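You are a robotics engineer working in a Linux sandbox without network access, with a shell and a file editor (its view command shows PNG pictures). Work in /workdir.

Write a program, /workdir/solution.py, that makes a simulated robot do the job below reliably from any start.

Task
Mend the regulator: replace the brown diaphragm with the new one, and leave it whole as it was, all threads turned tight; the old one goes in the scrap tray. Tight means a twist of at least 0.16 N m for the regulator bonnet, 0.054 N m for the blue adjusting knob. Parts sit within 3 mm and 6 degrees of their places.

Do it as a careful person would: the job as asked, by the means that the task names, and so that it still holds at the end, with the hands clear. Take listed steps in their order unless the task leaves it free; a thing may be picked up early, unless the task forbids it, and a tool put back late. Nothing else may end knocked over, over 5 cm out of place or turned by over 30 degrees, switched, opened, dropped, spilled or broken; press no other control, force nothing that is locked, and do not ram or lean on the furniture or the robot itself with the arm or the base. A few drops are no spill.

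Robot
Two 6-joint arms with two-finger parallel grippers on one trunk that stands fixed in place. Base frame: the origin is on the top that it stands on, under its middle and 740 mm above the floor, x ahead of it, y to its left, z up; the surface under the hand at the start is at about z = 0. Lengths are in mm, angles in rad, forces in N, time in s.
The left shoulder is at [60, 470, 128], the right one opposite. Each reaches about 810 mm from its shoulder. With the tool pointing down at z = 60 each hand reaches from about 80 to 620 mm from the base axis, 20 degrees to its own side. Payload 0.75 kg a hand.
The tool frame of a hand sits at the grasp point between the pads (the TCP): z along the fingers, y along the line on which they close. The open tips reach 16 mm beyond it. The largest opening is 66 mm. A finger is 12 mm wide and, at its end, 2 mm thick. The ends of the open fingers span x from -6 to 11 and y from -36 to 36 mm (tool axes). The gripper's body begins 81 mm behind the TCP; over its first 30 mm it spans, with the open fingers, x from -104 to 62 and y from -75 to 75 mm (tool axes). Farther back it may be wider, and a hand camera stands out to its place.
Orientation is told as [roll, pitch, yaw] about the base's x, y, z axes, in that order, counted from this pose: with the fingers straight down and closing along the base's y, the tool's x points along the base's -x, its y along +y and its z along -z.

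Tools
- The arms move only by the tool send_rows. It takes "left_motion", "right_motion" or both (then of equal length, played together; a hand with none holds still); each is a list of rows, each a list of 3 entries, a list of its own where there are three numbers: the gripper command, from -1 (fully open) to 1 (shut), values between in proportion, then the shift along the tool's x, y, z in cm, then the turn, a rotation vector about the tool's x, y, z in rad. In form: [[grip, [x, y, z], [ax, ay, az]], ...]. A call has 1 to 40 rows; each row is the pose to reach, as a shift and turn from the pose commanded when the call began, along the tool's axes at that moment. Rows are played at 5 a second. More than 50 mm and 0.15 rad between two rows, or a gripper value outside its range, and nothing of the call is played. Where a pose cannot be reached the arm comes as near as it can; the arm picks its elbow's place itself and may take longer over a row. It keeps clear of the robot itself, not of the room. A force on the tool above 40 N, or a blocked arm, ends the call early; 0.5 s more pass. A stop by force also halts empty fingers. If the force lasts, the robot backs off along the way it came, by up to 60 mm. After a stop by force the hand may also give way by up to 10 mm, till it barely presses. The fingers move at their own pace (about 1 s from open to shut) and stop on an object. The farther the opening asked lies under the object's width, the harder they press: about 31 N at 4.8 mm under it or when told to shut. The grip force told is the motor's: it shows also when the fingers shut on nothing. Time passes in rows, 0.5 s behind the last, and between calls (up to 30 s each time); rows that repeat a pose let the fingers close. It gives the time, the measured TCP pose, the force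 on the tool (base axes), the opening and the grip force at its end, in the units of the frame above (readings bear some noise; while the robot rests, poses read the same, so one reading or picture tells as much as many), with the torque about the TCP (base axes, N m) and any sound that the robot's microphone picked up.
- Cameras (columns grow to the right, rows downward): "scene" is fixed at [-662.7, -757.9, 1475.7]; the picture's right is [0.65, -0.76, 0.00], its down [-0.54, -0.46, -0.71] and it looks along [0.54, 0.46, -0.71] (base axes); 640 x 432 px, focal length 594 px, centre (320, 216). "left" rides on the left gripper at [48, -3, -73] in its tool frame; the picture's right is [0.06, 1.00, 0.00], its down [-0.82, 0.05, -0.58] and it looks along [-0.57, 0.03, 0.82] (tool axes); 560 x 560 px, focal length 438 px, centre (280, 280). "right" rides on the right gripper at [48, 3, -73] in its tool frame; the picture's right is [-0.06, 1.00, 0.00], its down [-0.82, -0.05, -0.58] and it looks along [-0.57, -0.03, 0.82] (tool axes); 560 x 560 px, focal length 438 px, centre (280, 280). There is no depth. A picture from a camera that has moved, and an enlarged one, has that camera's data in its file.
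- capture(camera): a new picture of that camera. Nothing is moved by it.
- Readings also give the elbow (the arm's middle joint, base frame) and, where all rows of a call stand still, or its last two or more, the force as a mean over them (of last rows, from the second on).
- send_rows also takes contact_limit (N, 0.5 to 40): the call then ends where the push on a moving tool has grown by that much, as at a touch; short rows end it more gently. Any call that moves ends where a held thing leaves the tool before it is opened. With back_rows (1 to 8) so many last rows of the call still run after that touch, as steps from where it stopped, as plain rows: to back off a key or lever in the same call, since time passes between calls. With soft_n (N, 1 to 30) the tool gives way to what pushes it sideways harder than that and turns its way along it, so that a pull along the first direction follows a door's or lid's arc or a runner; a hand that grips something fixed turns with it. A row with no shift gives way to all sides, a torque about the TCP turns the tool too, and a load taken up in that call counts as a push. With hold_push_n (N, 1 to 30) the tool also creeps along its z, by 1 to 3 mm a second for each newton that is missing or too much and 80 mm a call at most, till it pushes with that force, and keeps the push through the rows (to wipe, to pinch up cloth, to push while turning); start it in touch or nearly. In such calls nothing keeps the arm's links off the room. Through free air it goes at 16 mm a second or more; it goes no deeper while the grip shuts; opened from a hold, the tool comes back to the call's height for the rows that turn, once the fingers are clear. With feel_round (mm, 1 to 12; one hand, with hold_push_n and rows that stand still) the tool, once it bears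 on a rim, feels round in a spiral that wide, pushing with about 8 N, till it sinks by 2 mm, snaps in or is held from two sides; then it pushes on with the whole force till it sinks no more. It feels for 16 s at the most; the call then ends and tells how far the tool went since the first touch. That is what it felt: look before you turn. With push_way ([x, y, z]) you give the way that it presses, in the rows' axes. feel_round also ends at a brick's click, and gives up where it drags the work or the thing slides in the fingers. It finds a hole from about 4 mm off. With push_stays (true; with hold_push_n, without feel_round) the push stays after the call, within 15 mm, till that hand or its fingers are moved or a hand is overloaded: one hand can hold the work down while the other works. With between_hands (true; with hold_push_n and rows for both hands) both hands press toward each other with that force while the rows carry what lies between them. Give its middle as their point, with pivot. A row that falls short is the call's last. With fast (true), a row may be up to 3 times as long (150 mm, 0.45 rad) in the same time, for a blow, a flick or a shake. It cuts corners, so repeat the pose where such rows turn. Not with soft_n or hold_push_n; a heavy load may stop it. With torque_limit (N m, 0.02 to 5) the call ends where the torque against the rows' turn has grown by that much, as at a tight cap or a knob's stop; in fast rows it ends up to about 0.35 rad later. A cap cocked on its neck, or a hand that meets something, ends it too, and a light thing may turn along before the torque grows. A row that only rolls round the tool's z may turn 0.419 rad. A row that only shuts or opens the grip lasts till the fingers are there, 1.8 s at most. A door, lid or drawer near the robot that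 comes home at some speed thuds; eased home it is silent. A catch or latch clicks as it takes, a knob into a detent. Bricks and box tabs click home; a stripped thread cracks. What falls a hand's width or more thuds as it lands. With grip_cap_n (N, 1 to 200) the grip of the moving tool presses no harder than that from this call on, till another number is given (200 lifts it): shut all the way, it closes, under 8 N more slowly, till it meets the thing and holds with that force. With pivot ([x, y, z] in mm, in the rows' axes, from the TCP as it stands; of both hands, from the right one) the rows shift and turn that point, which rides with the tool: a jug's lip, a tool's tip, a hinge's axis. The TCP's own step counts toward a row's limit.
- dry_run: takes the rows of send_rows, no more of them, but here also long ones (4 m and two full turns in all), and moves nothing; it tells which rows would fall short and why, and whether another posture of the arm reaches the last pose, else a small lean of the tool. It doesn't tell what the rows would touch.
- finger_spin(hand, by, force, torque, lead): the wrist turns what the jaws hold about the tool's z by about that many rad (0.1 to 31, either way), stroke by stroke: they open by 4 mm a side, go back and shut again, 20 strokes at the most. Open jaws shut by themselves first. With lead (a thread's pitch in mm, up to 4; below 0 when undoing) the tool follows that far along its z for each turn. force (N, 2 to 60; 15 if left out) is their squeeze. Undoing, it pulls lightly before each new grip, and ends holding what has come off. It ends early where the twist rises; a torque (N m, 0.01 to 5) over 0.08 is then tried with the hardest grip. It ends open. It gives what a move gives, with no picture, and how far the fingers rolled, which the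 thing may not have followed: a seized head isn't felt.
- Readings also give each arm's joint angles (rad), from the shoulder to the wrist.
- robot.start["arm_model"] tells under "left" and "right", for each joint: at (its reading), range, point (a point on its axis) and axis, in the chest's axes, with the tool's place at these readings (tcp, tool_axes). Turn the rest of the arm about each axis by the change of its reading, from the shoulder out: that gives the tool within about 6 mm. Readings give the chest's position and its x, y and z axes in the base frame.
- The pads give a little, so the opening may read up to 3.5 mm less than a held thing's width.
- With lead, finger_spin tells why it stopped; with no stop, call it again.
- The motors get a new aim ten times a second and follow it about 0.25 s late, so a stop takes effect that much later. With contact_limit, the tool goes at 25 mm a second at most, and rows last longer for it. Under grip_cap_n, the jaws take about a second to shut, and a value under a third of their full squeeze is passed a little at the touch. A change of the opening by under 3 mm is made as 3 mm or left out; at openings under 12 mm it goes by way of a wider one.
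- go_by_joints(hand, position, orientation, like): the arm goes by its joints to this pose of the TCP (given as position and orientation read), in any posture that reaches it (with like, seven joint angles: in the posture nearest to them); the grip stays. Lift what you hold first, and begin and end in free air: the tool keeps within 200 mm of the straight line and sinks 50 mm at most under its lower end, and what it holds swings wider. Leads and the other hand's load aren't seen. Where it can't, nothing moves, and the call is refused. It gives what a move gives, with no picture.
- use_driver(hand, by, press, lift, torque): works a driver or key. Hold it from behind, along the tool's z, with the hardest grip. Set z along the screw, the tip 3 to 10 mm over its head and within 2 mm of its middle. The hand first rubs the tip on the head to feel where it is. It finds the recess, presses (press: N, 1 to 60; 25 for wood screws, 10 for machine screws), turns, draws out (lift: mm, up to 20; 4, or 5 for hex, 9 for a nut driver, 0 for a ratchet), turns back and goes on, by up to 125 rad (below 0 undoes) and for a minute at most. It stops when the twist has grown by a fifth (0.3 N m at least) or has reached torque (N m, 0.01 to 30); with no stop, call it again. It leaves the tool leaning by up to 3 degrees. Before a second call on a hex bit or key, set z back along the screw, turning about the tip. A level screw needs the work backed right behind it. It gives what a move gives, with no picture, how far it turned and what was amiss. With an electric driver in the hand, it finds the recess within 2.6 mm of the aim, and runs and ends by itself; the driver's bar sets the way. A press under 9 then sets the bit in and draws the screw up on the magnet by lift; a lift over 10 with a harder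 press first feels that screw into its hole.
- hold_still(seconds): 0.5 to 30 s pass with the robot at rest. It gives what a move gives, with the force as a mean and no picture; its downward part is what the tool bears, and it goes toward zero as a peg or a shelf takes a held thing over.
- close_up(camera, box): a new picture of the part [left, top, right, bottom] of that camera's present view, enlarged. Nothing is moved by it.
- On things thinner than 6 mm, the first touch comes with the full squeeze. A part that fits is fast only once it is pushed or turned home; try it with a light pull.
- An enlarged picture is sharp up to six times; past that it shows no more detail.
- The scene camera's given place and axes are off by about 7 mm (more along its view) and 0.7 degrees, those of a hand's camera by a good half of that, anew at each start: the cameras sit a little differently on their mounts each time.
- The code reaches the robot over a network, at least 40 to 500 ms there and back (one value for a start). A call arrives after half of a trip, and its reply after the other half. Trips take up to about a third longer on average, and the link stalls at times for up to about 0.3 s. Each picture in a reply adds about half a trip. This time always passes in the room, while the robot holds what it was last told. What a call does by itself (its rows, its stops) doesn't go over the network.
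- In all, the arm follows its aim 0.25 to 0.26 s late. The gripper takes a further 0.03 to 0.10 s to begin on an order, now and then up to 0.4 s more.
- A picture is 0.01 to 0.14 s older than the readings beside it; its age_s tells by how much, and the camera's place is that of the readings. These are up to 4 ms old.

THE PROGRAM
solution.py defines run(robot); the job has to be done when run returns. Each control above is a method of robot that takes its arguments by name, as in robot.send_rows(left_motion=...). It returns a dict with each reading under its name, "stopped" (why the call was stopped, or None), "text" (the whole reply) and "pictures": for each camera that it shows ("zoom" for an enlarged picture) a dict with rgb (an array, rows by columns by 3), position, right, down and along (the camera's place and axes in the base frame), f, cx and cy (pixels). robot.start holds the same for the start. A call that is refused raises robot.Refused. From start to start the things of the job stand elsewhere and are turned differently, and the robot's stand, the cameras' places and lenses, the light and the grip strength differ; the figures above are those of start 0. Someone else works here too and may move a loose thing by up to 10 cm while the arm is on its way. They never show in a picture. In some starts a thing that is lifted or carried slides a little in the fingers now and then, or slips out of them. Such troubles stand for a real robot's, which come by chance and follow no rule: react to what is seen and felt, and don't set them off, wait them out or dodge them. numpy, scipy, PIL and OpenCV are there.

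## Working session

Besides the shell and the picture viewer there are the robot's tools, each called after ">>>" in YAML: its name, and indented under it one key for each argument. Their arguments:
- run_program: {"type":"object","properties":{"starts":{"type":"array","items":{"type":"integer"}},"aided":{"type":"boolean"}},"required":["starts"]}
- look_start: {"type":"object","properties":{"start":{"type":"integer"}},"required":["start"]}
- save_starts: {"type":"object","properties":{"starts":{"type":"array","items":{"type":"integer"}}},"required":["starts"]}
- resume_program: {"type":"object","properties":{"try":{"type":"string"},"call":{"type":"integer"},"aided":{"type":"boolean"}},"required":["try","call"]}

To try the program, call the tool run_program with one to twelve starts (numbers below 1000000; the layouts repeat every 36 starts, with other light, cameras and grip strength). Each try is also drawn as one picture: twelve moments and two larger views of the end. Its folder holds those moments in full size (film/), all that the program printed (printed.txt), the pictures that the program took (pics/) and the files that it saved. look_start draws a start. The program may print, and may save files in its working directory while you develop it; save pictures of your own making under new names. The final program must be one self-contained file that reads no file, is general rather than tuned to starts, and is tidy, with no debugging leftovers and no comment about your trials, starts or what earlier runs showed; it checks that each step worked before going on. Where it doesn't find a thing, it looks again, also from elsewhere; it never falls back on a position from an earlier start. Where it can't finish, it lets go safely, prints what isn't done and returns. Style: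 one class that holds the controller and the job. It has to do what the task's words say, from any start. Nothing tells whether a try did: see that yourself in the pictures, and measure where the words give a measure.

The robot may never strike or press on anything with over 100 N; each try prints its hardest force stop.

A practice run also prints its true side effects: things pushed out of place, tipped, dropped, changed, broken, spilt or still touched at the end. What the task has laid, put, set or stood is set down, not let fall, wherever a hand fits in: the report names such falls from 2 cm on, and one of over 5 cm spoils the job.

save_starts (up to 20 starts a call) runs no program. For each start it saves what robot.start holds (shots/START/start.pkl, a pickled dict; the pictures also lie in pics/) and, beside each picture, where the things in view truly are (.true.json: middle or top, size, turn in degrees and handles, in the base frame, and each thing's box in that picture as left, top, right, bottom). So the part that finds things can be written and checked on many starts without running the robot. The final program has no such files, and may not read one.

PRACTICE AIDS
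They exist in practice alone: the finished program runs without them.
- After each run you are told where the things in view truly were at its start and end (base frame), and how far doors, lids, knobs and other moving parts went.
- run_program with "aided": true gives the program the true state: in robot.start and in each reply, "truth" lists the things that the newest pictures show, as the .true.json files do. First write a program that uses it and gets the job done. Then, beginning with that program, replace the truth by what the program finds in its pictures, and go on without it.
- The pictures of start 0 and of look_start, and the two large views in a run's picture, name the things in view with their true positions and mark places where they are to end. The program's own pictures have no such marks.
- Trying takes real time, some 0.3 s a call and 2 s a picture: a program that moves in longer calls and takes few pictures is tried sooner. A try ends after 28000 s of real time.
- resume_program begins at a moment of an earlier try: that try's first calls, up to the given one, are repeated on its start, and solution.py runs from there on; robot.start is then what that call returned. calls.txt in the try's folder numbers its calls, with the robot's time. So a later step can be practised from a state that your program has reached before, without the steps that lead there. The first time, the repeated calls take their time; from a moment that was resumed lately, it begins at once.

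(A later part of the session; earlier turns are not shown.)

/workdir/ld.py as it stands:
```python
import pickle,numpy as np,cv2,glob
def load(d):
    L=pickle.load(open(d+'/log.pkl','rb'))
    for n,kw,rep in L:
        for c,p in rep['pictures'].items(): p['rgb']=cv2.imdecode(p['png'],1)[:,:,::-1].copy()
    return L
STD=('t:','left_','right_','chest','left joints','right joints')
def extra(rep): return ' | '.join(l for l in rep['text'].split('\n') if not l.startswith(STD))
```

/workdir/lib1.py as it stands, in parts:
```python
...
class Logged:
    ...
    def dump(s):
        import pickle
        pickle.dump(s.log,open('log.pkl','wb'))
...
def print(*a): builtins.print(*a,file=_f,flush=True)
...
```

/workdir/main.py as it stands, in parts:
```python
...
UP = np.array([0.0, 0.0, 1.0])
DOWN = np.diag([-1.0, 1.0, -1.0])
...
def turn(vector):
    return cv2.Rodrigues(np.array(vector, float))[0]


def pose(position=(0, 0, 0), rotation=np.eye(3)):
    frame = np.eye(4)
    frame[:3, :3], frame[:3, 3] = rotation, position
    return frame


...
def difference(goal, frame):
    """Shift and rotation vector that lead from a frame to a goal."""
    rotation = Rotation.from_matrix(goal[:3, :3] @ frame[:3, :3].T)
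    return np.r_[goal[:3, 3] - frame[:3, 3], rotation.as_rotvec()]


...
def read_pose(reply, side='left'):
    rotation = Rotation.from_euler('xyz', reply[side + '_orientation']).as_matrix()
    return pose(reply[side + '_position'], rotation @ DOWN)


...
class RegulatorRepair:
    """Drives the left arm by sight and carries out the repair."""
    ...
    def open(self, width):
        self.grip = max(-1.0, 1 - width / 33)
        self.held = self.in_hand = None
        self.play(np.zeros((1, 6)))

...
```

```bash
cd /workdir && sed -n 420,800p main.py
```

```text
    def clear_right_hand(self):
        """Send the right hand to its own side if it stands over the left hand's table."""
        tool = read_pose(self.robot.start, 'right')
        if tool[1, 3] > -350:
            above = np.array([*tool[:2, 3], max(tool[2, 3], SAFE_HEIGHT + 30)])
            aside = np.array([above[0], -self.shoulder[1], above[2]])
            path = np.r_[np.linspace(tool[:3, 3], above, 7)[1:], np.linspace(above, aside, 25)[1:]]
            rows = [[-1, (apply(inv(tool), point) / 10).tolist(), [0, 0, 0]] for point in path]
            self.note(self.robot.send_rows(right_motion=rows))

    # ------------------------------------------------------------ keeping clear

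    def obstacles(self, ignore=None):
        """The known things on the table as upright cylinders (x, y, radius, top)."""
        bulk = [(0, 0, 32, 62), (0, -55, 20, 50), (0, -95, 20, 55), (0, 45, 15, 50),
                *((*gauge[:2], 26, 53) for gauge in GAUGES)]
        found = [(*apply(self.regulator, [x, y, 0])[:2], *size) for x, y, *size in bulk]
        for part in (NEW, OLD, SPRING, BONNET, TRAY):
            if part.name in self.places and part is not ignore and part is not self.held:
                x, y, z = self.places[part.name][:3, 3]
                found.append((x, y, part.radius, z + part.height))
        return np.array(found)

    def hull(self):
        """Points on the hand and on the foot of what it holds, in the tool frame."""
        if not self.held:
            return HULL
        foot = arc(self.held.radius, np.zeros(3), 0, np.pi, 8, None)[0]
        return np.r_[HULL, apply(self.in_hand, foot)]

    def crowding(self, tool, ignore=None):
        """A cost for the hand standing here: near known things, the robot, or over clutter."""
        points = apply(tool, HULL)
        things = np.r_[self.obstacles(ignore), [(0, 0, 45, 900), (*self.shoulder[:2], 90, 400)]]
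        beside = norm(points[:, None, :2] - things[:, :2], axis=2) - things[:, 2]
        room = np.maximum(beside, points[:, 2:] - things[:, 3]).min(0)
        cells = ((points[-25:, :2] - MAP_CORNER[:2]) / MAP_CELL).T[::-1]
        clutter = map_coordinates(maximum_filter(self.table < 0, 15), cells, order=0)
        return (np.maximum(0, 25 - room) ** 2).sum() / 10 + clutter.sum()

    def travel(self, goal):
        """Go up, across and down to a goal, no higher than it takes to clear what is between."""
        if goal is None:
            return False
        here, hull = self.tool, self.hull()
        things = self.obstacles()
        height = 0.0
        for share, end in itertools.product(np.linspace(0, 1, 30), (here, goal)):
            position = (here[:3, 3] + share * (goal[:3, 3] - here[:3, 3])) * [1, 1, 0]
            points = apply(pose(position, end[:3, :3]), hull)
            beside = norm(points[:, None, :2] - things[:, :2], axis=2) - things[:, 2]
            floor = np.where(beside < 20, things[:, 3], 15).max(1)
            height = max(height, (floor + 10 - points[:, 2]).max())
        pace = 18.0 if self.held else 28.0
        for corner in (here, goal):
            if corner[2, 3] < height - 3:
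                over = raised(corner, height - corner[2, 3])
                if self.posture(over) is None:
                    over = self.stance(over[:3, 3], bearing(-corner[:3, 0]))
                if not self.move(over, pace):
                    return False
        return self.move(goal, pace)

    # ------------------------------------------------------------ pictures

    def look(self):
        picture = self.robot.capture(camera='left')['pictures']['left']
        joints = self.solve(camera_pose(picture) @ inv(self.read_mount), self.joints)
        view = Record(rgb=picture['rgb'], joints=joints, gap=self.reply['left_finger_gap'],
                      focal=picture['f'], centre=np.array([picture['cx'], picture['cy']]) - 0.5)
        return self.develop(view)

    def develop(self, view):
        """Give a view its camera pose and its colour planes, blank where the fingers are."""
        view.tool = self.chain(view.joints + self.offsets)[0]
        view.camera = view.tool @ self.mount
        image = view.rgb.astype(np.float32) / self.gain
        red, green, blue = np.moveaxis(image, 2, 0) / (cv2.blur(image.mean(2), (41, 41)) + 30)
        warmth, rust = red - blue, 3 * red - 4.65 * green + 1.65 * blue
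        view.planes = dict(
            dark=-0.6 * (red + green), white=blue, blue=-warmth, green=2 * green - red - blue,
            black=-0.6 * (red + green) - 1.5 * warmth, brown=rust, pale=-rust,
            brass=2 * np.minimum(warmth, 0.3) + 0.3 * red,
            yellow=(green - blue) / (red + green + blue + 0.1))
        fingers = np.zeros(red.shape, np.uint8)
        for side in (-1, 1):
            edge = self.project(view, apply(view.tool, finger_corners(view.gap, side)))
            edge[[0, 4]] = edge[[1, 3]] + 3000 * unit(edge[[0, 4]] - edge[[1, 3]])
            cv2.fillPoly(fingers, [np.int32(edge)], 1)
        view.free = 1 - cv2.dilate(fingers, np.ones((9, 9), np.uint8))
        return view

    @staticmethod
    def project(view, points):
        local = apply(inv(view.camera), points)
        return local[..., :2] / local[..., 2:] * view.focal + view.centre

    @staticmethod
    def flatten(view, image, corner, cell, size):
        """An image resampled on a level grid that begins at a corner; zero outside the picture."""
        lens = np.array([[view.focal, 0, view.centre[0]], [0, view.focal, view.centre[1]], [0, 0, 1]])
        grid = np.array([[cell, 0, corner[0]], [0, cell, corner[1]], [0, 0, corner[2]], [0, 0, 1]])
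        return cv2.warpPerspective(image, lens @ inv(view.camera)[:3] @ grid, size,
                                   flags=cv2.INTER_LINEAR | cv2.WARP_INVERSE_MAP)

    def scan(self, view, outline, centre, half):
        """The place near a centre where an upright outline matches best, and how well (0 to 1)."""
        eye = view.camera[:3, 3] - centre
        points, tangents, planes, _ = outline(eye)
        inward = 2.2 * unit(np.cross(eye - points, tangents))
        corner, size = centre - [half, half, 0], (int(2 * half / 1.5) + 1,) * 2
        score = 0
        for point, shift, plane in zip(points[::2] + corner, inward[::2], planes[::2]):
            inner, outer = (self.flatten(view, view.planes[plane], point + side * shift, 1.5, size)
                            for side in (1, -1))
            free = self.flatten(view, view.free, point, 1.5, size)
            score = score + np.clip((inner - outer) / 0.2, -0.5, 1) * free
        row, column = np.unravel_index(score.argmax(), score.shape)
        return corner + 1.5 * np.array([column, row, 0]), score.max() / len(points[::2])

    def candidates(self, view, outline, centre, reach):
        """Likely places of an outline within reach of a centre, the likeliest first."""
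        tiles = np.arange(-round(reach / 100 - 0.01), round(reach / 100 - 0.01) + 1) * 100.0
        found = []
        for x, y in itertools.product(tiles, tiles):
            local = apply(inv(view.camera), centre + [x, y, 0])
            if norm(local[:2]) < local[2] + 60 and local[2] > 60:
                found.append(self.scan(view, outline, centre + [x, y, 0], min(reach, 50)))
        return [place for place, score in sorted(found, key=lambda hit: -hit[1]) if score > 0.35]

    def edges(self, view, frame, outline, reach):
        """Seek each edge point across its edge: whether found, where, and the edge's normal."""
        points, tangents, planes, _ = outline
        pixels = self.project(view, apply(frame, points))
        along = unit(self.project(view, apply(frame, points + 0.1 * tangents)) - pixels)
        normals = np.c_[-along[:, 1], along[:, 0]]
        offsets = np.arange(-reach - 1, reach + 1.01, 0.5)
        profiles = np.zeros((len(points), len(offsets)))
        for plane, slide in itertools.product(set(planes), (-1, 0, 1)):
            own = planes == plane
            at = (pixels + slide * along)[own, None] + normals[own, None] * offsets[:, None]
            profiles[own] += map_coordinates(view.planes[plane], np.moveaxis(at, 2, 0)[::-1],
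                                             order=1, mode='nearest') / 3
        slopes = profiles[:, :-4] - profiles[:, 4:]
        best = np.clip(slopes.argmax(1), 1, slopes.shape[1] - 2)
        before, peak, after = (slopes[np.arange(len(best)), best + step] for step in (-1, 0, 1))
        fraction = np.clip((before - after) / (2 * (before - 2 * peak + after) - 1e-9), -1, 1)
        found = (peak > 0.06) & (peak >= before) & (peak >= after)
        return found, pixels + normals * (offsets[best + 2] + fraction / 2)[:, None], normals

    def fit(self, view, shape, guess, spread, reaches, pivot=np.eye(4), masked=True):
        """Refine a pose until the outline lies on the picture's edges.

        spread tells how far the guess may be off, along and about its own axes through the
        pivot. The result holds the pose and the number and share of points that met an edge.
        """
        frame, prior = guess, 1 / np.square(spread)
        for reach in reaches:
            eye = apply(inv(frame), view.camera[:3, 3])
            outline, scale = shape(eye), view.focal / norm(eye)
            pixels = self.project(view, apply(frame, outline[0]))
            seen = ((pixels > 3) & (pixels < np.array(view.free.shape[::-1]) - 4)).all(1)
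            if masked:
                seen[seen] = view.free[tuple(pixels[seen].astype(int).T[::-1])]
            if seen.sum() < 15:
                return Record(pose=guess, hits=0, share=0.0)
            outline = [column[seen] for column in outline]
            points, slack = outline[0], outline[3] * scale
            found, targets, normals = self.edges(
                view, frame, outline, max(2, round(reach * scale + slack.max())))
            for _ in range(4):
                relative = inv(view.camera) @ frame
                local = apply(relative, points)
                misses = ((self.project(view, apply(frame, points)) - targets) * normals).sum(1)
                slopes = np.c_[normals, -(normals * local[:, :2]).sum(1) / local[:, 2]]
                slopes = slopes * view.focal / local[:, 2:] @ relative[:3, :3]
                jacobian = np.c_[slopes, np.cross(points - pivot[:3, 3], slopes)]
                weights = found / (max(0.4, reach * scale / 6) ** 2 + slack ** 2 + misses ** 2) / 4
                strayed = difference(inv(guess @ pivot) @ frame @ pivot, np.eye(4))
                step = -np.linalg.solve(jacobian.T @ (jacobian * weights[:, None]) + np.diag(prior),
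                                        jacobian.T @ (weights * misses) + prior * strayed)
                frame = frame @ pivot @ pose(step[:3], turn(step[3:])) @ inv(pivot)
        good = found & (abs(misses) < max(1.0, 0.4 * scale) + 1.5 * slack)
        return Record(pose=frame, hits=good.sum(), share=good.mean())

    def chart(self, view):
        """Enter in the table's map what this view shows bare (1) and what cluttered (-1)."""
        shade = cv2.GaussianBlur(view.planes['dark'], (0, 0), 1.2)
        slope = np.hypot(cv2.Sobel(shade, -1, 1, 0), cv2.Sobel(shade, -1, 0, 1)) / 8
        busy = (slope > 0.035) | (abs(view.planes['blue']) > 0.25) | (view.planes['green'] > 0.2)
        marks = np.where(cv2.dilate(np.uint8(busy), np.ones((5, 5), np.uint8)), -1, 1)
        marks = np.float32(marks * cv2.erode(view.free, np.ones((15, 15), np.uint8)))
        flat = self.flatten(view, marks, MAP_CORNER, MAP_CELL, MAP_SIZE)
        local = apply(inv(view.camera), self.cells())
        update = (abs(flat) > 0.9) & (local[..., 2] > 0.8 * norm(local, axis=2) - 20)
        update &= norm(local, axis=2) < 1.5 * view.camera[2, 3]
        self.table[update] = np.sign(flat[update])

    @staticmethod
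    def cells():
        columns, rows = np.meshgrid(*map(np.arange, MAP_SIZE))
        return MAP_CORNER + MAP_CELL * np.stack([columns, rows, 0 * rows], 2)

    def vantage(self, target, distance, yaw):
        """A tool pose from which the camera sees a target, clear of the fingers."""
        for lean in np.arange(0, 0.8, 0.07):
            tool = self.leaning(target, yaw, lean)
            tool[:3, 3] -= tool[:3, :3] @ (self.mount[:3, 3] + distance * GAZE)
            if self.posture(tool) is not None:
                return tool
        return None

    def survey(self, near=None):
        """Views from the survey stations, beginning with those closest to a place."""
        stations = STATIONS if near is None else sorted(STATIONS, key=lambda station: norm(
            apply(upright([*station[:2], 0], station[2]), [90, 0, 0])[:2] - near[:2, 3]))
        for x, y, yaw in stations:
            self.ascend(SAFE_HEIGHT - 40)
            if self.move(self.stance([x, y, SAFE_HEIGHT], yaw)):
                yield self.look()

    def ascend(self, height):
        tool = self.tool
        if tool[2, 3] < height:
            self.move(self.stance([*tool[:2, 3], height], bearing(-tool[:3, 0])))

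    @staticmethod
    def underfoot(view, height=0.0):
        """The point at this height that the camera's gaze falls on."""
        gaze = view.tool[:3, :3] @ GAZE
        return view.camera[:3, 3] + gaze * (height - view.camera[2, 3]) / gaze[2]

    # ------------------------------------------------------------ the regulator

    def spot_regulator(self, view):
        """The regulator's pose in a view, known by its pair of gauges and its plate, or None."""
        guesses = [] if self.regulator is None else [self.regulator]
        centre = self.underfoot(view, GAUGES[0, 2])
        faces = self.candidates(view, gauge_outline, centre, 120 if guesses else 220)[:5]
        for first, second in itertools.permutations(faces, 2):
            if abs(norm(second - first) - norm(GAUGES[1] - GAUGES[0])) < 10:
                between = upright((first + second) / 2, bearing(second - first) - np.pi / 2)
                guesses.append(between @ pose(-GAUGES.mean(0)))
        fits = [self.fit(view, regulator_outline, guess, [15, 15, 15, 0.06, 0.06, 0.06],
                         [7, 5, 3, 2, 1]) for guess in guesses]
        fits = [fit for fit in fits if fit.share > 0.72 and fit.hits > 60]
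        return max(fits, key=lambda fit: fit.hits).pose if fits else None

    def find_regulator(self):
        for view in itertools.chain(self.survey(), self.survey()):
            middle = np.median(view.rgb[:180].reshape(-1, 3), axis=0)
            self.gain = np.float32(middle / middle.mean())
            found = self.spot_regulator(self.develop(view))
            if found is not None:
                self.regulator = upright([*found[:2, 3], 0], bearing(found[:3, 0]))
                return
        raise RuntimeError('the regulator was not found')

    def calibrate(self):
        """Learn the joints' offsets and the camera's mount from views round the regulator."""
        views, sights = [], []
        rolls = (0.6, 1.5, 2.3, 1.1, 0.0, -0.8, -1.6, -2.4, -1.9, -1.1, -0.4, 0.4)
        leans = itertools.cycle(((0, 0), (0.2, 0), (0, 0.2), (-0.2, 0), (0, -0.2)))
        for roll, lean in zip(rolls * 2, leans):
            target = apply(self.regulator, [25, 0, 40])
            rotation = turn([*lean, 0]) @ turn((roll + bearing(target - self.shoulder)) * UP) @ DOWN
            tool = pose(target - rotation @ (self.mount[:3, 3] + 290 * GAZE), rotation)
            if not self.move(raised(tool, max(0.0, 220 - tool[2, 3]))):
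                continue
            views.append(self.look())
            found = self.spot_regulator(views[-1])
            if found is not None:
                sights.append((views[-1].joints, inv(views[-1].camera) @ found))
                self.adjust(sights, None)
            if len(sights) == len(rolls):
                break
        if len(sights) < 6:
            raise RuntimeError('the regulator could not be seen well enough')
        self.adjust(sights, self.find_fingertips(views))
        for view in views:
            self.chart(self.develop(view))

    def find_fingertips(self, views):
        """The point between the fingertips in the camera's frame, from the views' mean picture."""
        view = self.develop(Record(**{**vars(views[0]), 'rgb': np.mean([v.rgb for v in views], 0)}))
        fit = self.fit(view, partial(finger_outline, gap=view.gap), view.tool @ pose(TIPS),
                       [5, 5, 5, 0.005, 0.005, 0.005], [9, 6, 3, 1.5, 0.7, 0.4], masked=False)
        return apply(inv(view.camera), fit.pose[:3, 3]) if fit.share > 0.7 else None

    def adjust(self, sights, fingertips):
        """Fit offsets, mount and the regulator's place to all sightings."""
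        def unpack(x):
            mount = pose(self.read_mount[:3, 3] + x[6:9], turn(x[9:12]) @ self.read_mount[:3, :3])
            return x[:6], mount, upright(x[12:15], x[15])

        def misses(x):
            offsets, mount, regulator = unpack(x)
            terms = [difference(self.chain(joints + offsets)[0] @ mount @ seen, regulator)
                     / [0.5, 0.5, 0.5, 0.003, 0.003, 0.003] for joints, seen in sights]
            if fingertips is not None:
                terms.append((apply(mount, fingertips) - TIPS) / 0.3)
            expected = np.repeat([0.012, 0.05, 4, 0.006], 3)
            return np.r_[np.concatenate(terms), x[:12] / expected, x[14]]

        best = np.r_[self.offsets, difference(self.mount, self.read_mount),
                     self.regulator[:3, 3], bearing(self.regulator[:3, 0])]
        scale = np.r_[np.repeat([0.01, 0.01, 1, 0.01, 1], 3), 0.01]
        for loss in ('soft_l1', 'cauchy'):
            best = least_squares(misses, best, x_scale=scale, loss=loss, f_scale=2, max_nfev=20).x
        self.offsets, self.mount, self.regulator = unpack(best)

    def site(self, view):
        """The regulator's pose as this close view shows it, free of the arm's own small errors."""
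        fit = self.fit(view, regulator_outline, self.regulator, [1.5, 1.5, 1, 0.002, 0.002, 0.006],
                       [3, 1.5, 0.8, 0.6])
        return fit.pose if fit.hits > 20 and fit.share > 0.6 else self.regulator

    def mounted(self, place):
        return apart(place, self.regulator) < 20 and place[2, 3] > 40

    # ------------------------------------------------------------ finding parts

    def detect(self, view, part, near, reach):
        """A part's pose in a view, within reach of a place, or None."""
        if part is TRAY:
            return self.detect_tray(view, near[:3, 3], reach)
        spread = [4, 4, 2.5, 0.08, 0.08, 0.001]
        guesses = itertools.chain([near] * (reach < 100), (
            pose(place) for centre, half in ((near[:3, 3], reach), (near[:3, 3] * [1, 1, 0], reach))
            for place in self.candidates(view, part.outline, centre, half)[:3]))
        for guess in guesses:
            fit = self.fit(view, part.outline, guess, spread, CLOSING_IN)
            if fit.share > 0.55 and fit.hits > 35:
                return fit.pose
        return None

    def detect_tray(self, view, centre, reach):
        """The middle of a tray-sized patch of yellow near a centre, or None."""
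        corner = np.array([centre[0] - reach - 60, centre[1] - reach - 60, TRAY.height / 2])
        marks = np.float32(np.where(view.planes['yellow'] > 0.15, 1, -1) * self.open_view(view))
        flat = self.flatten(view, marks, corner, 2.0, (int(reach + 60),) * 2)
        disc = np.float32(np.hypot(*np.mgrid[-30:31, -30:31]) < 30)
        score = cv2.filter2D(flat, -1, disc / disc.sum(), borderType=cv2.BORDER_CONSTANT)
        if score.max() < 0.35:
            return None
        row, column = np.unravel_index(score.argmax(), score.shape)
        return pose([corner[0] + 2 * column, corner[1] + 2 * row, 0])

    def open_view(self, view):
        """The mask of a view's pixels that neither the fingers nor the held part cover."""
        mask = view.free.copy()
        if self.held:
            rims = [arc(self.held.radius + 2, z * UP, 0, np.pi, 16, None)[0]
                    for z in (0, min(self.held.height, 40))]
            pixels = self.project(view, apply(view.tool @ self.in_hand, np.concatenate(rims)))
            cv2.fillConvexPoly(mask, cv2.convexHull(np.int32(pixels)), 0)
        return mask

    def search(self, part):
        """Survey the table for a part; a second view from aside tells it from a picture of it."""
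        last = self.places.pop(part.name, None)
        for view in self.survey(last):
            if not self.held:
                self.chart(view)
            found = self.detect(view, part, pose(self.underfoot(view)), 220)
            if found is None:
                continue
            for yaw in bearing(found[:3, 3] - self.shoulder) + np.array([0.6, -0.6, 0.0]):
                tool = self.vantage(found[:3, 3], 400, yaw)
                if tool is not None and apart(tool, view.tool) > 50 and self.move(
                        raised(tool, max(0.0, SAFE_HEIGHT - 10 - tool[2, 3]))):
                    second = self.look()
                    again = self.detect(second, part, found, 40)
                    if again is not None and apart(again, found) < (35 if part is TRAY else 8):
                        self.places[part.name] = again
                        if not self.held:
                            self.chart(second)
                        return
                    break
        raise RuntimeError(f'the {part.name} was not found')
```

```bash
cd /workdir && sed -n 800,1200p main.py; cat hook.py; cat mk.sh dbg.sh; cat rp.py
```

```text
        raise RuntimeError(f'the {part.name} was not found')

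    def relocate(self, part):
        """Look for a part that is not where it was: first round that place, then everywhere."""
        last = self.places[part.name]
        self.ascend(SAFE_HEIGHT - 40)
        tool = self.vantage(last[:3, 3] * [1, 1, 0], 400, bearing(last[:3, 3] - self.shoulder))
        if self.move(tool):
            view = self.look()
            found = self.detect(view, part, last, 130)
            if found is not None:
                self.places[part.name] = found
                return
        self.search(part)

    def bare_spot(self, part):
        """A bare place on the table near the regulator, with room for the hand."""
        cells = self.cells()[::5, ::5].reshape(-1, 3)
        bare = distance_transform_edt(self.table > 0)[::5, ::5].ravel() * MAP_CELL
        things = self.obstacles()
        room = norm(cells[:, None, :2] - things[:, :2], axis=2) - things[:, 2]
        wanted = np.where(things[:, 3] > 80, 105, 55 + part.height / 2)
        cost = norm(cells - self.regulator[:3, 3], axis=1)
        cost += 10 * np.maximum(0, part.radius + 25 - bare)
        cost += 3 * np.maximum(0, wanted - room).max(1)
        cost += 3 * np.maximum(0, apply(inv(self.regulator), cells)[:, 0] + 20)
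        cost += 3 * np.maximum(0, 170 - norm(cells, axis=1))
        cost += 3 * np.maximum(0, abs(norm((cells - self.shoulder)[:, :2], axis=1) - 350) - 160)
        return pose(cells[cost.argmin()])

    # ------------------------------------------------------------ handling parts

    def grasp_pose(self, part, point, attempt=0):
        """The best reachable tool pose with the pads at a point, or None."""
        outward = bearing(point - self.shoulder)
        if self.mounted(pose(point)):
            options = [(bearing(self.regulator[:3, 0]) - 0.8 * (attempt % 2), 0.0, 0.0)]
        else:
            options = [(outward + roll, 0.0, 2 * abs(roll - attempt % 3 * 0.6))
                       for roll in np.arange(-2.4, 2.5, 0.3)]
            options += [(outward, lean, 200 + lean) for lean in np.arange(0.07, 0.8, 0.07)]
        tools = []
        for yaw, lean, cost in options:
            tool = self.leaning(point + 8 * np.sin(lean) * UP, yaw, lean) @ pose(-PADS)
            tools.append((cost + (0 if lean else self.crowding(tool, part)), tool))
        for _, tool in sorted(tools, key=lambda option: option[0]):
            if all(self.posture(tool @ pose(-back * UP)) is not None
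                   for back in (-5, part.height - part.pinch + 30)):
                return tool
        return None

    def pick(self, part, attempt):
        """Take hold of a part, looking at it anew on the way down."""
        self.open(part.opening)
        place = self.places[part.name]
        grasp = self.grasp_pose(part, apply(place, part.pinch * UP), attempt)
        if grasp is None:
            raise RuntimeError(f'the {part.name} is out of reach')
        above = part.height - part.pinch + 24
        if not self.travel(grasp @ pose(-above * UP)):
            return False
        for back in (above, 0, 0):
            found = self.detect(self.look(), part, place, 40)
            if found is None or (back == 0 and apart(found, place) > 6):
                self.move(self.tool @ pose(-(above - back) * UP), 12)
                self.relocate(part)
                return False
            shift = apply(found, part.pinch * UP) - apply(place, part.pinch * UP)
            place = self.places[part.name] = found
            grasp = pose(shift) @ grasp
            if norm(shift) > 15:
                return False
            if back:
                self.settle(grasp @ pose(-back * UP), 2.0, 3.0)
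                self.move(raised(grasp, 2), 8)
            elif self.settle(grasp, 0.9, 1.0, tries=0):
                break
            if not self.settle(grasp, 0.7, 0.8) and not self.settle(grasp, 2.0, 2.0, tries=0):
                return False
        self.shut(part.squeeze)
        return self.take(part, place)

    def take(self, part, place):
        """Begin to carry the part that the jaws have shut on; False if they have missed it."""
        if not self.gripping(part.width):
            self.open(part.opening)
            return False
        view = self.look()
        place = inv(view.tool) @ place
        axis = DOWN @ place[:3, 2]
        guess = pose(place[:3, 3] * [1, 0, 1], DOWN @ turn([0, np.arctan2(axis[0], axis[2]), 0]))
        fit = self.fit(view, part.outline, view.tool @ guess, [1.5, 0.7, 0.7, 0.015, 0.02, 0.001],
                       CLOSING_IN, pose(part.pinch * UP))
        self.held = part
        self.in_hand = self.grasped = inv(view.tool) @ fit.pose if fit.share > 0.5 else guess
        return True

    def inspect(self):
        """See whether the held part has slid or swung. Gives the view, or None if it is gone."""
        part = self.held
        self.places[part.name] = self.tool @ self.in_hand
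        if not self.gripping(part.width):
            self.open(part.opening)
            return None
        view = self.look()
        best, best_score = self.in_hand, 0.45
        for lean, slide in itertools.product((0, 0.17, -0.17, 0.34, -0.34), (0, 4, 8, -4, 12, 16, 21)):
            guess = pose(PADS, turn([0, lean, 0])) @ pose(slide * UP - PADS) @ self.grasped
            fit = self.fit(view, part.outline, view.tool @ guess, [0.5, 0.7, 3, 0.015, 0.12, 0.001],
                           CLOSING_IN, pose(apply(inv(guess), PADS)))
            score = fit.share - 0.004 * abs(slide) - 0.3 * abs(lean)
            if score > best_score and fit.hits > 25:
                best, best_score = inv(view.tool) @ fit.pose, score
            if best_score > 0.85:
                break
        self.in_hand = best
        self.places[part.name] = view.tool @ best
        return view

    def lift(self, height):
        """Raise the held part straight up till its foot is at this height."""
        rise = height - (self.tool @ self.in_hand)[2, 3]
        goal = raised(self.tool, rise)
        if self.posture(goal) is None:
            goal = self.tool @ pose(-rise * UP)
        return rise < 0 or self.move(goal, 8)

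    def release(self, part):
        """Let go and draw the hand straight back; the part's pose as then seen, or None."""
        place = self.tool @ self.in_hand
        self.nudge(np.zeros(6))
        self.open(part.opening)
        self.move(self.tool @ pose(-(part.height - part.pinch + 26) * UP), 8)
        view = self.look()
        found = self.detect(view, part, place, 40)
        self.places[part.name] = place if found is None else found
        return view, found

    def set_down(self, part, spot):
        """Stand the held part on the table or the tray's floor."""
        grasp = self.grasp_pose(part, apply(spot, part.pinch * UP))
        if grasp is None:
            return False
        for height in (TRAY.height + 10 if spot[2, 3] else 22, 4):
            goal = grasp if tilt(grasp) > 0.03 else upright(
                spot[:3, 3], bearing(-grasp[:3, 0])) @ inv(self.in_hand)
            foot = goal @ self.in_hand
            goal = pose(spot[:3, 3] - foot[:3, 3] + (height + part.radius * np.sin(tilt(foot))) * UP) @ goal
            if not (self.travel(goal) if height > 4 else self.move(goal, 8)):
                return False
            view = self.inspect()
            if view is None or (height > 4 and spot[2, 3] and not self.over_tray(view, spot)):
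                return False
        foot = self.tool @ self.in_hand
        self.creep(spot[2, 3] + part.radius * np.sin(tilt(foot)) - 0.5, self.in_hand[:3, 3])
        return True

    def over_tray(self, view, spot):
        """Whether all that a view shows round a spot is the tray's yellow."""
        marks = np.float32(np.where(view.planes['yellow'] > 0.15, 1, -1) * self.open_view(view))
        flat = self.flatten(view, marks, spot[:3, 3] - [34, 34, 0], 2.0, (35, 35))
        return (flat > 0.5).sum() > max(40, 12 * (flat < -0.5).sum())

    def park(self, part):
        if not self.set_down(part, self.bare_spot(part)):
            return False
        found = self.release(part)[1]
        return found is not None and tilt(found) < 0.15

    def discard(self, part):
        spot = raised(self.places[TRAY.name], TRAY.floor)
        if not self.set_down(part, spot):
            if self.held:
                self.relocate(TRAY)
            return False
        view, found = self.release(part)
        return found is not None and apart(found, spot) < 25

    def install(self, part):
        """Lower the held part into its place in the regulator, guided by sight of both."""
        if tilt(self.in_hand) > 0.09:
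            self.park(part)
            return False
        site = self.regulator
        clear = self.obstacles()
        clear = clear[norm(clear[:, :2] - site[:2, 3], axis=1) < 20, 3].max() + 8
        if not self.travel(raised(site, clear + 4) @ inv(self.in_hand)):
            return False
        hover = part.entry + 3.5
        for height in [clear] + [hover + 12] * int(clear > hover + 25) + [hover] * 4:
            view = self.inspect()
            if view is None:
                return False
            if tilt(self.in_hand) > 0.09:
                self.lift(clear)
                return False
            site, foot = self.site(view), self.in_hand[:3, 3]
            entry = self.posture(raised(site, part.entry) @ inv(self.in_hand))
            if height == hover:
                goal = self.chain(entry + self.swing(hover - part.entry, entry, foot))[0]
                if self.settle(goal, 1.3 * part.play, 1.0, foot, tries=0):
                    break
            else:
                goal = raised(site, height) @ inv(self.in_hand)
            if self.tool[2, 3] > goal[2, 3] + 7:
                self.move(raised(goal, 3), 6)
            self.settle(goal, part.play if height == hover else 1.0, 0.8 if height == hover else 2, foot)
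        self.creep(site[2, 3] + part.drop, foot)
        if self.inspect() is None:
            return False
        if self.places[part.name][2, 3] > site[2, 3] + part.drop + 1.5 or tilt(self.places[part.name]) > 0.1:
            self.lift(clear)
            if self.inspect():
                self.park(part)
            return False
        view, found = self.release(part)
        if found is None:
            return False
        seated = inv(self.site(view)) @ found
        return norm(seated[:2, 3]) < 1.8 and abs(seated[2, 3] - part.seat) < 2 and tilt(seated) < 0.07

    def bring(self, part, deliver):
        """Pick a part up and deliver it, starting over whenever a check fails."""
        for attempt in range(8):
            if self.held is None:
                if not self.pick(part, attempt):
                    continue
                place = self.places[part.name]
                if not self.lift(place[2, 3] + (18 if self.mounted(place) else 12)) or not self.inspect():
                    continue
            elif self.inspect() is None:
                continue
            if deliver(part):
                return
        raise RuntimeError(f'the {part.name} could not be put in its place')

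    # ------------------------------------------------------------ threads

    def grip_thread(self, thread, wrist):
        """Shut the jaws on the knob or the bonnet, on its axis and with the wrist at this angle."""
        self.open(BONNET.opening)
        self.roll(self.joints[5] - wrist)
        yaw = bearing(-self.tool[:3, 0])
        goal = upright(apply(self.regulator, thread.pinch * UP), yaw) @ pose(rotation=DOWN) @ pose(-PADS)
        if abs(goal[2, 3] - self.tool[2, 3]) > 8:
            self.move(goal, 10)
        self.settle(goal, 0.8, 1.5)
        self.shut(200)
        if not self.gripping(BONNET.width + 1):
            raise RuntimeError(f'the {thread.name} could not be gripped')

    def knob_height(self):
        """Rise off the knob and measure the height of its top."""
        self.open(BONNET.opening)
        over = raised(self.regulator, 180) @ pose(rotation=DOWN)
        self.ascend(over[2, 3])
        self.move(over)
        view = self.look()
        site = self.site(view)
        fit = self.fit(view, bonnet_outline, raised(site, 53), [0.2, 0.2, 5, 0.002, 0.002, 0.001],
                       [5, 3, 1.5, 0.8])
        return (inv(site) @ fit.pose)[2, 3] + BONNET.height if fit.share > 0.4 else np.nan

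    def unscrew(self, thread, angle):
        strokes = int(np.ceil(angle / 4.4))
        for _ in range(strokes):
            self.grip_thread(thread, 1.7 - angle / strokes)
            self.roll(-angle / strokes, 0.25, -angle / strokes * PITCH / (2 * np.pi))

    def tighten(self, thread):
        """Turn in strokes till the twist rises, then in small steps till it is high enough."""
        for _ in range(int(thread.turns * 2 * np.pi / 3.8) + 5):
            self.grip_thread(thread, 2.2)
            if self.roll(3.8, 0.1, 3.8 * PITCH / (2 * np.pi), torque_limit=thread.brake):
                continue
            twists = [self.twist()]
            while len(twists) < 12 and np.mean(twists[-2:]) < thread.twist:
                self.roll(0.035)
                twists.append(self.twist())
            if np.mean(twists[-2:]) >= thread.least:
                self.nudge(np.zeros(6))
                return
        raise RuntimeError(f'the {thread.name} did not come tight')

    def twist(self):
        return self.reply['left_ft_torque'][2]

    # ------------------------------------------------------------ the job

    def prepare(self):
        self.clear_right_hand()
        self.find_regulator()
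        self.calibrate()
        for part, height in ((OLD, OLD.seat), (SPRING, SPRING.seat), (BONNET, 52)):
            self.places[part.name] = raised(self.regulator, height)
        self.search(NEW)
        self.search(TRAY)

    def back_off_knob(self):
        self.travel(raised(self.regulator, 185) @ pose(rotation=DOWN))
        self.closed_height = self.knob_height()
        missing = KNOB_THREAD.turns
        for _ in range(3):
            self.unscrew(KNOB_THREAD, 2 * np.pi * missing)
            missing = KNOB_THREAD.turns - (self.knob_height() - self.closed_height) / PITCH
            if not missing > 0.8:
                return
        raise RuntimeError('the knob did not turn')

    def remove_bonnet(self):
        angle = 2 * np.pi * BONNET_THREAD.turns
        for _ in range(5):
            self.unscrew(BONNET_THREAD, angle)
            before = self.tool
            self.move(raised(before, 7) @ upright([0, 0, 0], -0.15), 2)
            if self.tool[2, 3] > before[2, 3] + 4:
                self.take(BONNET, raised(self.regulator, BONNET.seat + self.tool[2, 3] - before[2, 3]))
                if self.held:
                    self.lift(SPRING.seat + SPRING.height + 8)
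                return self.bring(BONNET, self.park)
            self.move(before, 2)
            angle = 4.0
        raise RuntimeError('the bonnet did not come off')

    def close_regulator(self):
        self.tighten(BONNET_THREAD)
        self.tighten(KNOB_THREAD)
        if abs(self.knob_height() - self.closed_height) > 1.2:
            raise RuntimeError('the knob does not stand at its former height')

    def withdraw(self):
        """Put down whatever is still held and take the hand clear."""
        if self.held:
            self.park(self.held)
        self.open(66)
        self.ascend(SAFE_HEIGHT - 40)

    def run(self):
        steps = [('find the regulator, the new diaphragm and the tray', self.prepare),
                 ('back off the knob', self.back_off_knob),
                 ('take off the bonnet', self.remove_bonnet),
                 ('take out the spring', partial(self.bring, SPRING, self.park)),
                 ('scrap the brown diaphragm', partial(self.bring, OLD, self.discard)),
                 ('fit the new diaphragm', partial(self.bring, NEW, self.install)),
                 ('put back the spring', partial(self.bring, SPRING, self.install)),
                 ('put back the bonnet', partial(self.bring, BONNET, self.install)),
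                 ('tighten the bonnet and the knob', self.close_regulator)]
        try:
            while steps:
                steps[0][1]()
                steps.pop(0)
            print('The regulator is mended.')
        except (RuntimeError, self.robot.Refused) as trouble:
            print(f'Stopped: {trouble}. Not done: ' + '; '.join(name for name, _ in steps) + '.')
        self.withdraw()


def run(robot):
    RegulatorRepair(robot).run()


# ======== development hooks (not part of the final program) ========
import pickle as _pk, time as _tm, traceback as _tb
np.set_printoptions(suppress=True, precision=2, linewidth=220)
class Logged:
    def __init__(s,robot):
        s._r=robot; s.start=robot.start; s.Refused=robot.Refused; s.log=[('start',{},s._strip(robot.start))]; s.truth={}
    def _strip(s,rep):
        o=dict(rep); o['pictures']={c:{**{k:v for k,v in p.items() if k!='rgb'},'png':cv2.imencode('.png',p['rgb'][:,:,::-1])[1]} for c,p in rep.get('pictures',{}).items()}
        return o
    def __getattr__(s,n):
        f=getattr(s._r,n)
        def g(**kw):
            rep=f(**kw); s.log.append((n,kw,s._strip(rep)))
            x=' | '.join(l for l in rep['text'].split('\n') if not l.startswith(('t:','left_','right_','chest','left joints','right joints')))
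            if n not in('capture','close_up') and (x.strip() or rep.get('stopped')): _p('!!',rep.get('stopped'),x[:300])
            for t in rep.get('truth',[]):
                if 'centre' in t and any(k in t['name'] for k in('diaph','bonnet','knob','spring','tray','leaflet')):
                    k=(t['centre'],t.get('tilt'))
                    if s.truth.get(t['name'])!=k: s.truth[t['name']]=k;_p('   TRUE',t['name'],t['centre'],'tilt',t.get('tilt'),t.get('foot_top_z'))
            return rep
        return g
_D=Record(f=None,depth=0,robot=None)
def _p(*a):
    if _D.f: print('%4d'%(len(_D.robot.log)-1),' '*_D.depth,*a,file=_D.f,flush=True)
def _s(x):
    if isinstance(x,np.ndarray) and x.shape==(4,4): return '<%s t%.1f y%.0f>'%(x[:3,3].round(1),np.degrees(tilt(x)),np.degrees(bearing(x[:3,0]*np.sign(x[2,2]))))
    if isinstance(x,Record):
        if hasattr(x,'name'): return x.name
        if hasattr(x,'share'): return 'fit(%s %d %.2f)'%(_s(x.pose),x.hits,x.share)
        return 'view'
    if isinstance(x,(tuple,list)): return '('+','.join(map(_s,x))+')'
    if isinstance(x,(float,np.floating)): return '%.2f'%x
    if callable(x): return getattr(x,'__name__','f')
    return str(x)
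def _wrap(name,big):
    f=getattr(RegulatorRepair,name)
    def g(self,*a,**k):
        if big: _p('>',name,*map(_s,a),'t=%s'%self.reply['t'])
        n=len(_D.robot.log);_D.depth+=1
        try: r=f(self,*a,**k)
        finally: _D.depth-=1
        x=''
        if name in('settle','move','creep'):
            if name=='settle' and len(_D.robot.log)==n and k.get('tries')==0: return r
            x='n=%d at %s'%(len(_D.robot.log)-n,_s(self.tool))
            if name!='creep' and a[0] is not None: x+=' err %s'%difference(a[0],self.tool)[:3].round(1)
            x+=' F%s'%self.reply['left_wrist_force']
        if name=='inspect' and self.held: x='in_hand %s axis %s place %s'%(self.in_hand[:3,3],np.degrees(self.in_hand[:2,2]).round(1),_s(self.places[self.held.name]))
        if name=='shut': x='gap %s force %s'%(self.reply['left_finger_gap'],self.reply['left_gripper_force'])
        if name=='roll': x='q6 %.2f T%s F%s %s'%(self.joints[5],self.reply['left_ft_torque'],self.reply['left_wrist_force'],_s(self.tool))
        if name=='calibrate': x='offsets %s mount %s reg %s gain %s lag %s'%(np.degrees(self.offsets),difference(self.mount,self.read_mount)*[1,1,1,57,57,57],_s(self.regulator),self.gain,(self.lag*1e3).round(0).tolist())
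        if name=='fit': _p('  fit',getattr(a[1],'__name__','part')[:6],_s(r));return r
        _p('<' if big else ' ',name,*([] if big or name in('move','settle') else map(_s,a)),'->',_s(r),x)
        return r
    setattr(RegulatorRepair,name,g)
for _n in 'find_regulator calibrate search relocate pick set_down park discard install bring tighten unscrew release back_off_knob remove_bonnet withdraw'.split(): _wrap(_n,True)
for _n in 'move settle creep roll shut detect inspect spot_regulator site bare_spot grasp_pose knob_height over_tray fit find_fingertips'.split(): _wrap(_n,False)
def run(robot,out='dbg.txt'):
    _D.robot=robot=Logged(robot);_D.f=open(out,'w');_D.job=job=RegulatorRepair(robot);t=_tm.process_time()
    try: job.run()
    except Exception: _tb.print_exc();_p(_tb.format_exc())
    finally:
        print('calls',len(robot.log),'t',job.reply['t'],'cpu %.0f'%(_tm.process_time()-t))
        if out=='dbg.txt': _pk.dump(robot.log,open('log.pkl','wb'))
cd /workdir; cat main.py hook.py > solution.py; python3 -c "import solution"
# usage: dbg.sh run from to [fit]
d=$(ls -d /workdir/runs/$1* | tail -1); awk -v a=${2:-0} -v b=${3:-99999} '$1>=a && $1<=b' $d/dbg.txt | (if [ -z "$4" ]; then grep -v '  fit '; else cat; fi) | sed 's/  */ /g' | cut -c1-200
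# offline replay: runs the present main.py against a log until call N (or divergence); gives the job object
import sys,glob,numpy as np,cv2
from ld import load
import importlib
class Stop(BaseException): pass
class Fake:
    class Refused(Exception): pass
    def __init__(s,L,upto): s.L=L;s.start=L[0][2];s.i=0;s.upto=upto
    def __getattr__(s,n):
        def g(**kw):
            s.i+=1
            if s.i>s.upto or s.i>=len(s.L): raise Stop()
            assert s.L[s.i][0]==n,(s.i,s.L[s.i][0],n)
            return s.L[s.i][2]
        return g
def rundir(p): return sorted(glob.glob('runs/%s*'%p))[-1]
def replay(p,upto,mod='main'):
    M=importlib.import_module(mod)
    L=load(rundir(p));f=Fake(L,upto);job=M.RegulatorRepair(f)
    try: job.run()
    except Stop: pass
    return M,job,L
def view_at(M,job,L,i):
    p=L[i][2]['pictures']['left']
    j=max(k for k in range(i+1) if 'left_joint angles' in L[k][2])
    rep=L[j][2]
    q=job.solve(M.camera_pose(p)@np.linalg.inv(job.read_mount),np.take(rep['left_joint angles'],M.JOINTS))
    v=M.Record(rgb=p['rgb'],joints=q,gap=rep['left_finger_gap'],focal=p['f'],centre=np.array([p['cx'],p['cy']])-.5)
    return job.develop(v)
def overlay(M,job,v,shape,frame,im=None,col=(0,255,0),z=1):
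    if im is None: im=cv2.resize(v.rgb[:,:,::-1],None,fx=z,fy=z,interpolation=cv2.INTER_CUBIC).copy()
    eye=M.apply(np.linalg.inv(frame),v.camera[:3,3])
    for p in job.project(v,M.apply(frame,shape(eye)[0])):
        cv2.circle(im,tuple(np.int32(np.round(((p+.5)*z-.5)*16))),16*max(1,z//2),col,-1,cv2.LINE_AA,4)
    return im
```

```bash
cd /workdir && ls runs | tail -12; for s in 0 1 2 4 5; do echo == $s; grep '!!' runs/027_start$s/dbg.txt | head -6 | cut -c1-420; done; python3 - <<'E'
import pickle
s=pickle.load(open('/workdir/shots/0/start.pkl','rb'))
print(s['arm_model']['left'])
print(s['text'][:1500])
E
cat t1.py; cat lay.py
```

```text
021_start8
022_start8
023_start8
024_start8
025_start8
026_start8
027_start0
027_start1
027_start2
027_start3
027_start4
027_start5
== 0
  44    !! None left hand out of reach, approached as far as the arm can: row 8 (row 8: the arm would meet the robot's body; short by 9.0 mm and 0.07 rad)
 107       !! None left hand out of reach, approached as far as the arm can: row 9 (row 9: the arm would meet the robot's body; short by 4.0 mm and 0.07 rad)
 109       !! None left hand out of reach, approached as far as the arm can: row 1 (row 1: the arm would meet the robot's body; short by 5.0 mm and 0.017 rad)
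 111       !! None left hand out of reach, approached as far as the arm can: row 1 (row 1: the arm would meet the robot's body; short by 6.0 mm and 0.017 rad)
 113       !! None left hand out of reach, approached as far as the arm can: row 1 (row 1: the arm would meet the robot's body; short by 6.0 mm and 0.017 rad)
 115       !! None left hand out of reach, approached as far as the arm can: row 1 (row 1: the arm would meet the robot's body; short by 5.0 mm and 0.017 rad)
== 1
  45    !! None left hand out of reach, approached as far as the arm can: row 14 (row 14: the arm would meet the robot's body; short by 11.0 mm and 0.052 rad)
 150      !! None left hand out of reach, approached as far as the arm can: row 22 (row 22: the arm would meet the robot's body; short by 2.0 mm and 0.052 rad)
 152      !! None left hand out of reach, approached as far as the arm can: row 2 (row 2: the arm would meet the robot's body; short by 8.0 mm and 0.017 rad)
 154      !! None left hand out of reach, approached as far as the arm can: row 2 (row 2: the arm would meet the robot's body; short by 7.0 mm and 0.017 rad)
 156      !! None left hand out of reach, approached as far as the arm can: row 2 (row 2: the arm would meet the robot's body; short by 7.0 mm and 0.017 rad)
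 158      !! None left hand out of reach, approached as far as the arm can: row 2 (row 2: the arm would meet the robot's body; short by 7.0 mm and 0.017 rad)
== 2
  13    !! None left hand out of reach, approached as far as the arm can: row 18 (row 18: the arm would meet the robot's body; short by 1.0 mm and 0.052 rad)
  42    !! None left hand out of reach, approached as far as the arm can: row 14 (row 14: the arm would meet the robot's body; short by 10.0 mm and 0.017 rad)
  43    !! None left hand out of reach, approached as far as the arm can: row 4 (row 4: the arm would meet the robot's body; short by 6.0 mm and 0.087 rad)
  44    !! None left hand out of reach, approached as far as the arm can: row 1 (row 1: the arm would meet the robot's body; short by 6.0 mm and 0.017 rad)
== 4
   1  !! None right hand out of reach, approached as far as the arm can: row 5 (row 5: joint 5 at its end (1 is at the shoulder); short by 8.0 mm and 0.0 rad)
  11    !! None left hand out of reach, approached as far as the arm can: row 7 (row 7: the arm would meet the other arm; short by 11.0 mm and 0.017 rad)
  12    !! None left hand out of reach, approached as far as the arm can: row 1 (row 1: the arm would meet the other arm; short by 6.0 mm and 0.017 rad)
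  13    !! None left hand out of reach, approached as far as the arm can: row 1 (row 1: the arm would meet the other arm; short by 6.0 mm and 0.017 rad)
  14    !! None left hand out of reach, approached as far as the arm can: row 1 (row 1: the arm would meet the other arm; short by 6.0 mm and 0.017 rad)
  15    !! None left hand out of reach, approached as far as the arm can: row 1 (row 1: the arm would meet the other arm; short by 4.0 mm and 0.017 rad)
== 5
  42    !! None left hand out of reach, approached as far as the arm can: row 16 (row 16: the arm would meet the robot's body; short by 9.0 mm and 0.07 rad)
 189     !! None left hand out of reach, approached as far as the arm can: row 2 (row 2: the arm would meet the robot's body; short by 16.0 mm and 0.0 rad)
 191     !! None left hand out of reach, approached as far as the arm can: row 1 (row 1: the arm would meet the robot's body; short by 9.0 mm and 0.017 rad)
 193     !! None left hand out of reach, approached as far as the arm can: row 1 (row 1: the arm would meet the robot's body; short by 13.0 mm and 0.017 rad)
 195     !! None left hand out of reach, approached as far as the arm can: row 1 (row 1: the arm would meet the robot's body; short by 12.0 mm and 0.017 rad)
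 197     !! None left hand out of reach, approached as far as the arm can: row 1 (row 1: the arm would meet the robot's body; short by 12.0 mm and 0.017 rad)
{'at': [0.08465, -0.04433, 0.0, 1.47515, -0.00157, 1.72491, 0.08325], 'range': [[-3.05433, 3.05433], [-1.81514, 1.22173], [0.0, 0.0], [0.03491, 3.10669], [-3.05433, 3.05433], [-1.8326, 2.19911], [-3.05433, 3.05433]], 'point': [[60.0, 470.0, -48.0], [60.0, 470.0, 0.0], [60.0, 470.0, 0.0], [106.0, 466.1, 302.4], [303.4, 449.4, 330.3], [402.0, 441.0, 344.2], [400.6, 441.3, 239.5]], 'axis': [[0.0, 0.0, -1.0], [0.0845, 0.9964, 0.0], [0.0, 0.0, 0.0], [0.0845, 0.9964, 0.0], [-0.9867, 0.0837, -0.1395], [0.0843, 0.9964, 0.0016], [0.0139, -0.0028, 0.9999]], 'slides': [False, False, False, False, False, False, False], 'tcp': [399.3, 441.6, 144.5], 'tool_axes': [[-0.9999, 0.0003, 0.0131], [0.0004, 1.0, 0.0028], [-0.0131, 0.0028, -0.9999]]}
t: 0.0
left_position: [399.1, 441.5, 272.3]
left_orientation: [0.004, 0.014, 0.0]
left_wrist_force: [0.2, 0.2, 0.0]
left_ft_torque: [-0.04, -0.06, -0.01]
left_finger_gap: 66.1
left_gripper_force: 0.0
left_joint angles: [0.084, -0.044, 0.0, 1.475, -0.002, 1.724, 0.084]
left_elbow: [106.0, 466.1, 430.1]
right_position: [300.6, -469.6, 325.5]
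right_orientation: [-0.002, 0.012, -0.002]
right_wrist_force: [-0.1, -0.9, -0.7]
right_ft_torque: [-0.01, -0.02, 0.03]
right_finger_gap: 66.1
right_gripper_force: 0.1
right_joint angles: [0.002, -0.333, 0.0, 1.587, -0.002, 1.902, 0.002]
right_elbow: [17.9, -470.2, 431.0]
chest position: [-0.0, -0.0, 128.2]
chest axes: [[1.0, 0.0, 0.0], [0.0, 1.0, 0.0], [0.0, 0.0, 1.0]]
from main import *
import pickle,time
np.set_printoptions(suppress=True,precision=2,linewidth=200)
class R: start=pickle.load(open('shots/8/start.pkl','rb'))
j=RegulatorRepair(R)
for x,y,yaw in STATIONS:
    s=j.stance([x,y,300],yaw);print(x,y,None if s is None else (np.degrees(tilt(s)),j.posture(s)))
for r in(130,160,200,300,450,520,560,580,600,640,700):
    o=[]
    for z in(22,80,180,260,300):
        s=j.stance(j.shoulder*[1,1,0]+[r*.6,-r*.8,z],-.9);o.append(None if s is None else round(np.degrees(tilt(s))))
    s=j.stance(j.shoulder*[1,1,0]+[r*.6,-r*.8,22],-.9)
    print(r,o,None if s is None else j.posture(s))
q=j.posture(j.stance([300,270,100],0));print(np.round(j.chain(q)[1],2))
import json,pickle,glob,numpy as np,cv2,sys
for s in range(36):
    try: st=pickle.load(open(f'shots/{s}/start.pkl','rb'))
    except: continue
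    T={}
    for c in ['scene','left','right']:
        for t in json.load(open(f'shots/{s}/pics/000_{c}.true.json'))['things']:
            T.setdefault(t['name'],t)
    g=lambda n:(T[n].get('centre') or T[n].get('top'))[:3]+[T[n].get('yaw')] if n in T else None
    p=st['pictures']['scene']
    print(s,'bon',g('regulator bonnet'),'new',g('new diaphragm'),'tray',g('scrap tray'),'leaf',g('leaflet'),'L',st['left_position'],'R',st['right_position'],'cam',p['position'],p['f'],p['rgb'].shape, st['arm_model']['left']['point'][0])
    print('     ',[n for n in T if n not in('regulator bonnet','new diaphragm','scrap tray','leaflet','blue adjusting knob')], T['regulator bonnet']['size'],T['blue adjusting knob']['size'],T['new diaphragm']['size'])
```

View /workdir/start0/pics/000_scene.png

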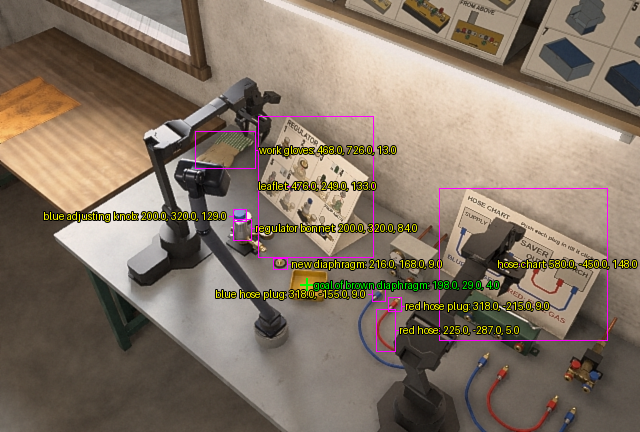

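```bash
cd /workdir && cat > dev/map1.py <<'E'

def run(robot):
    import pickle,re
    j=RegulatorRepair(robot)
    here=read_pose(robot.start)
    def rows(goals):
        return [[-1,(s[:3]/10).tolist(),s[3:].tolist()] for s in (difference(inv(here)@g,np.eye(4)) for g in goals)]
    out=[]
    first=True
    for z in (10,60,120,200,300):
      for yaw in np.radians([-120,-90,-60,-30,0,30,60,90]):
        for ang in np.radians([0,30,60,90]):
            d=np.array([np.cos(ang),np.sin(ang),0])
            rs=np.arange(270,39,-6.0)
            goals=[pose(d*r+z*UP,turn(yaw*UP)@DOWN) for r in rs]
            goals=[pose([300,200,z],turn(yaw*UP)@DOWN)]+goals
            try:
                rep=robot.dry_run(left_motion=rows(goals))
                t=rep['text']
            except robot.Refused as e: t='REFUSED '+str(e)
            if first: print(rep.keys(),t); first=False
            out.append((z,yaw,ang,rs,t))
    pickle.dump(out,open('map.pkl','wb'))
E
cat main.py dev/map1.py > solution.py
```

```text
(no output)
```

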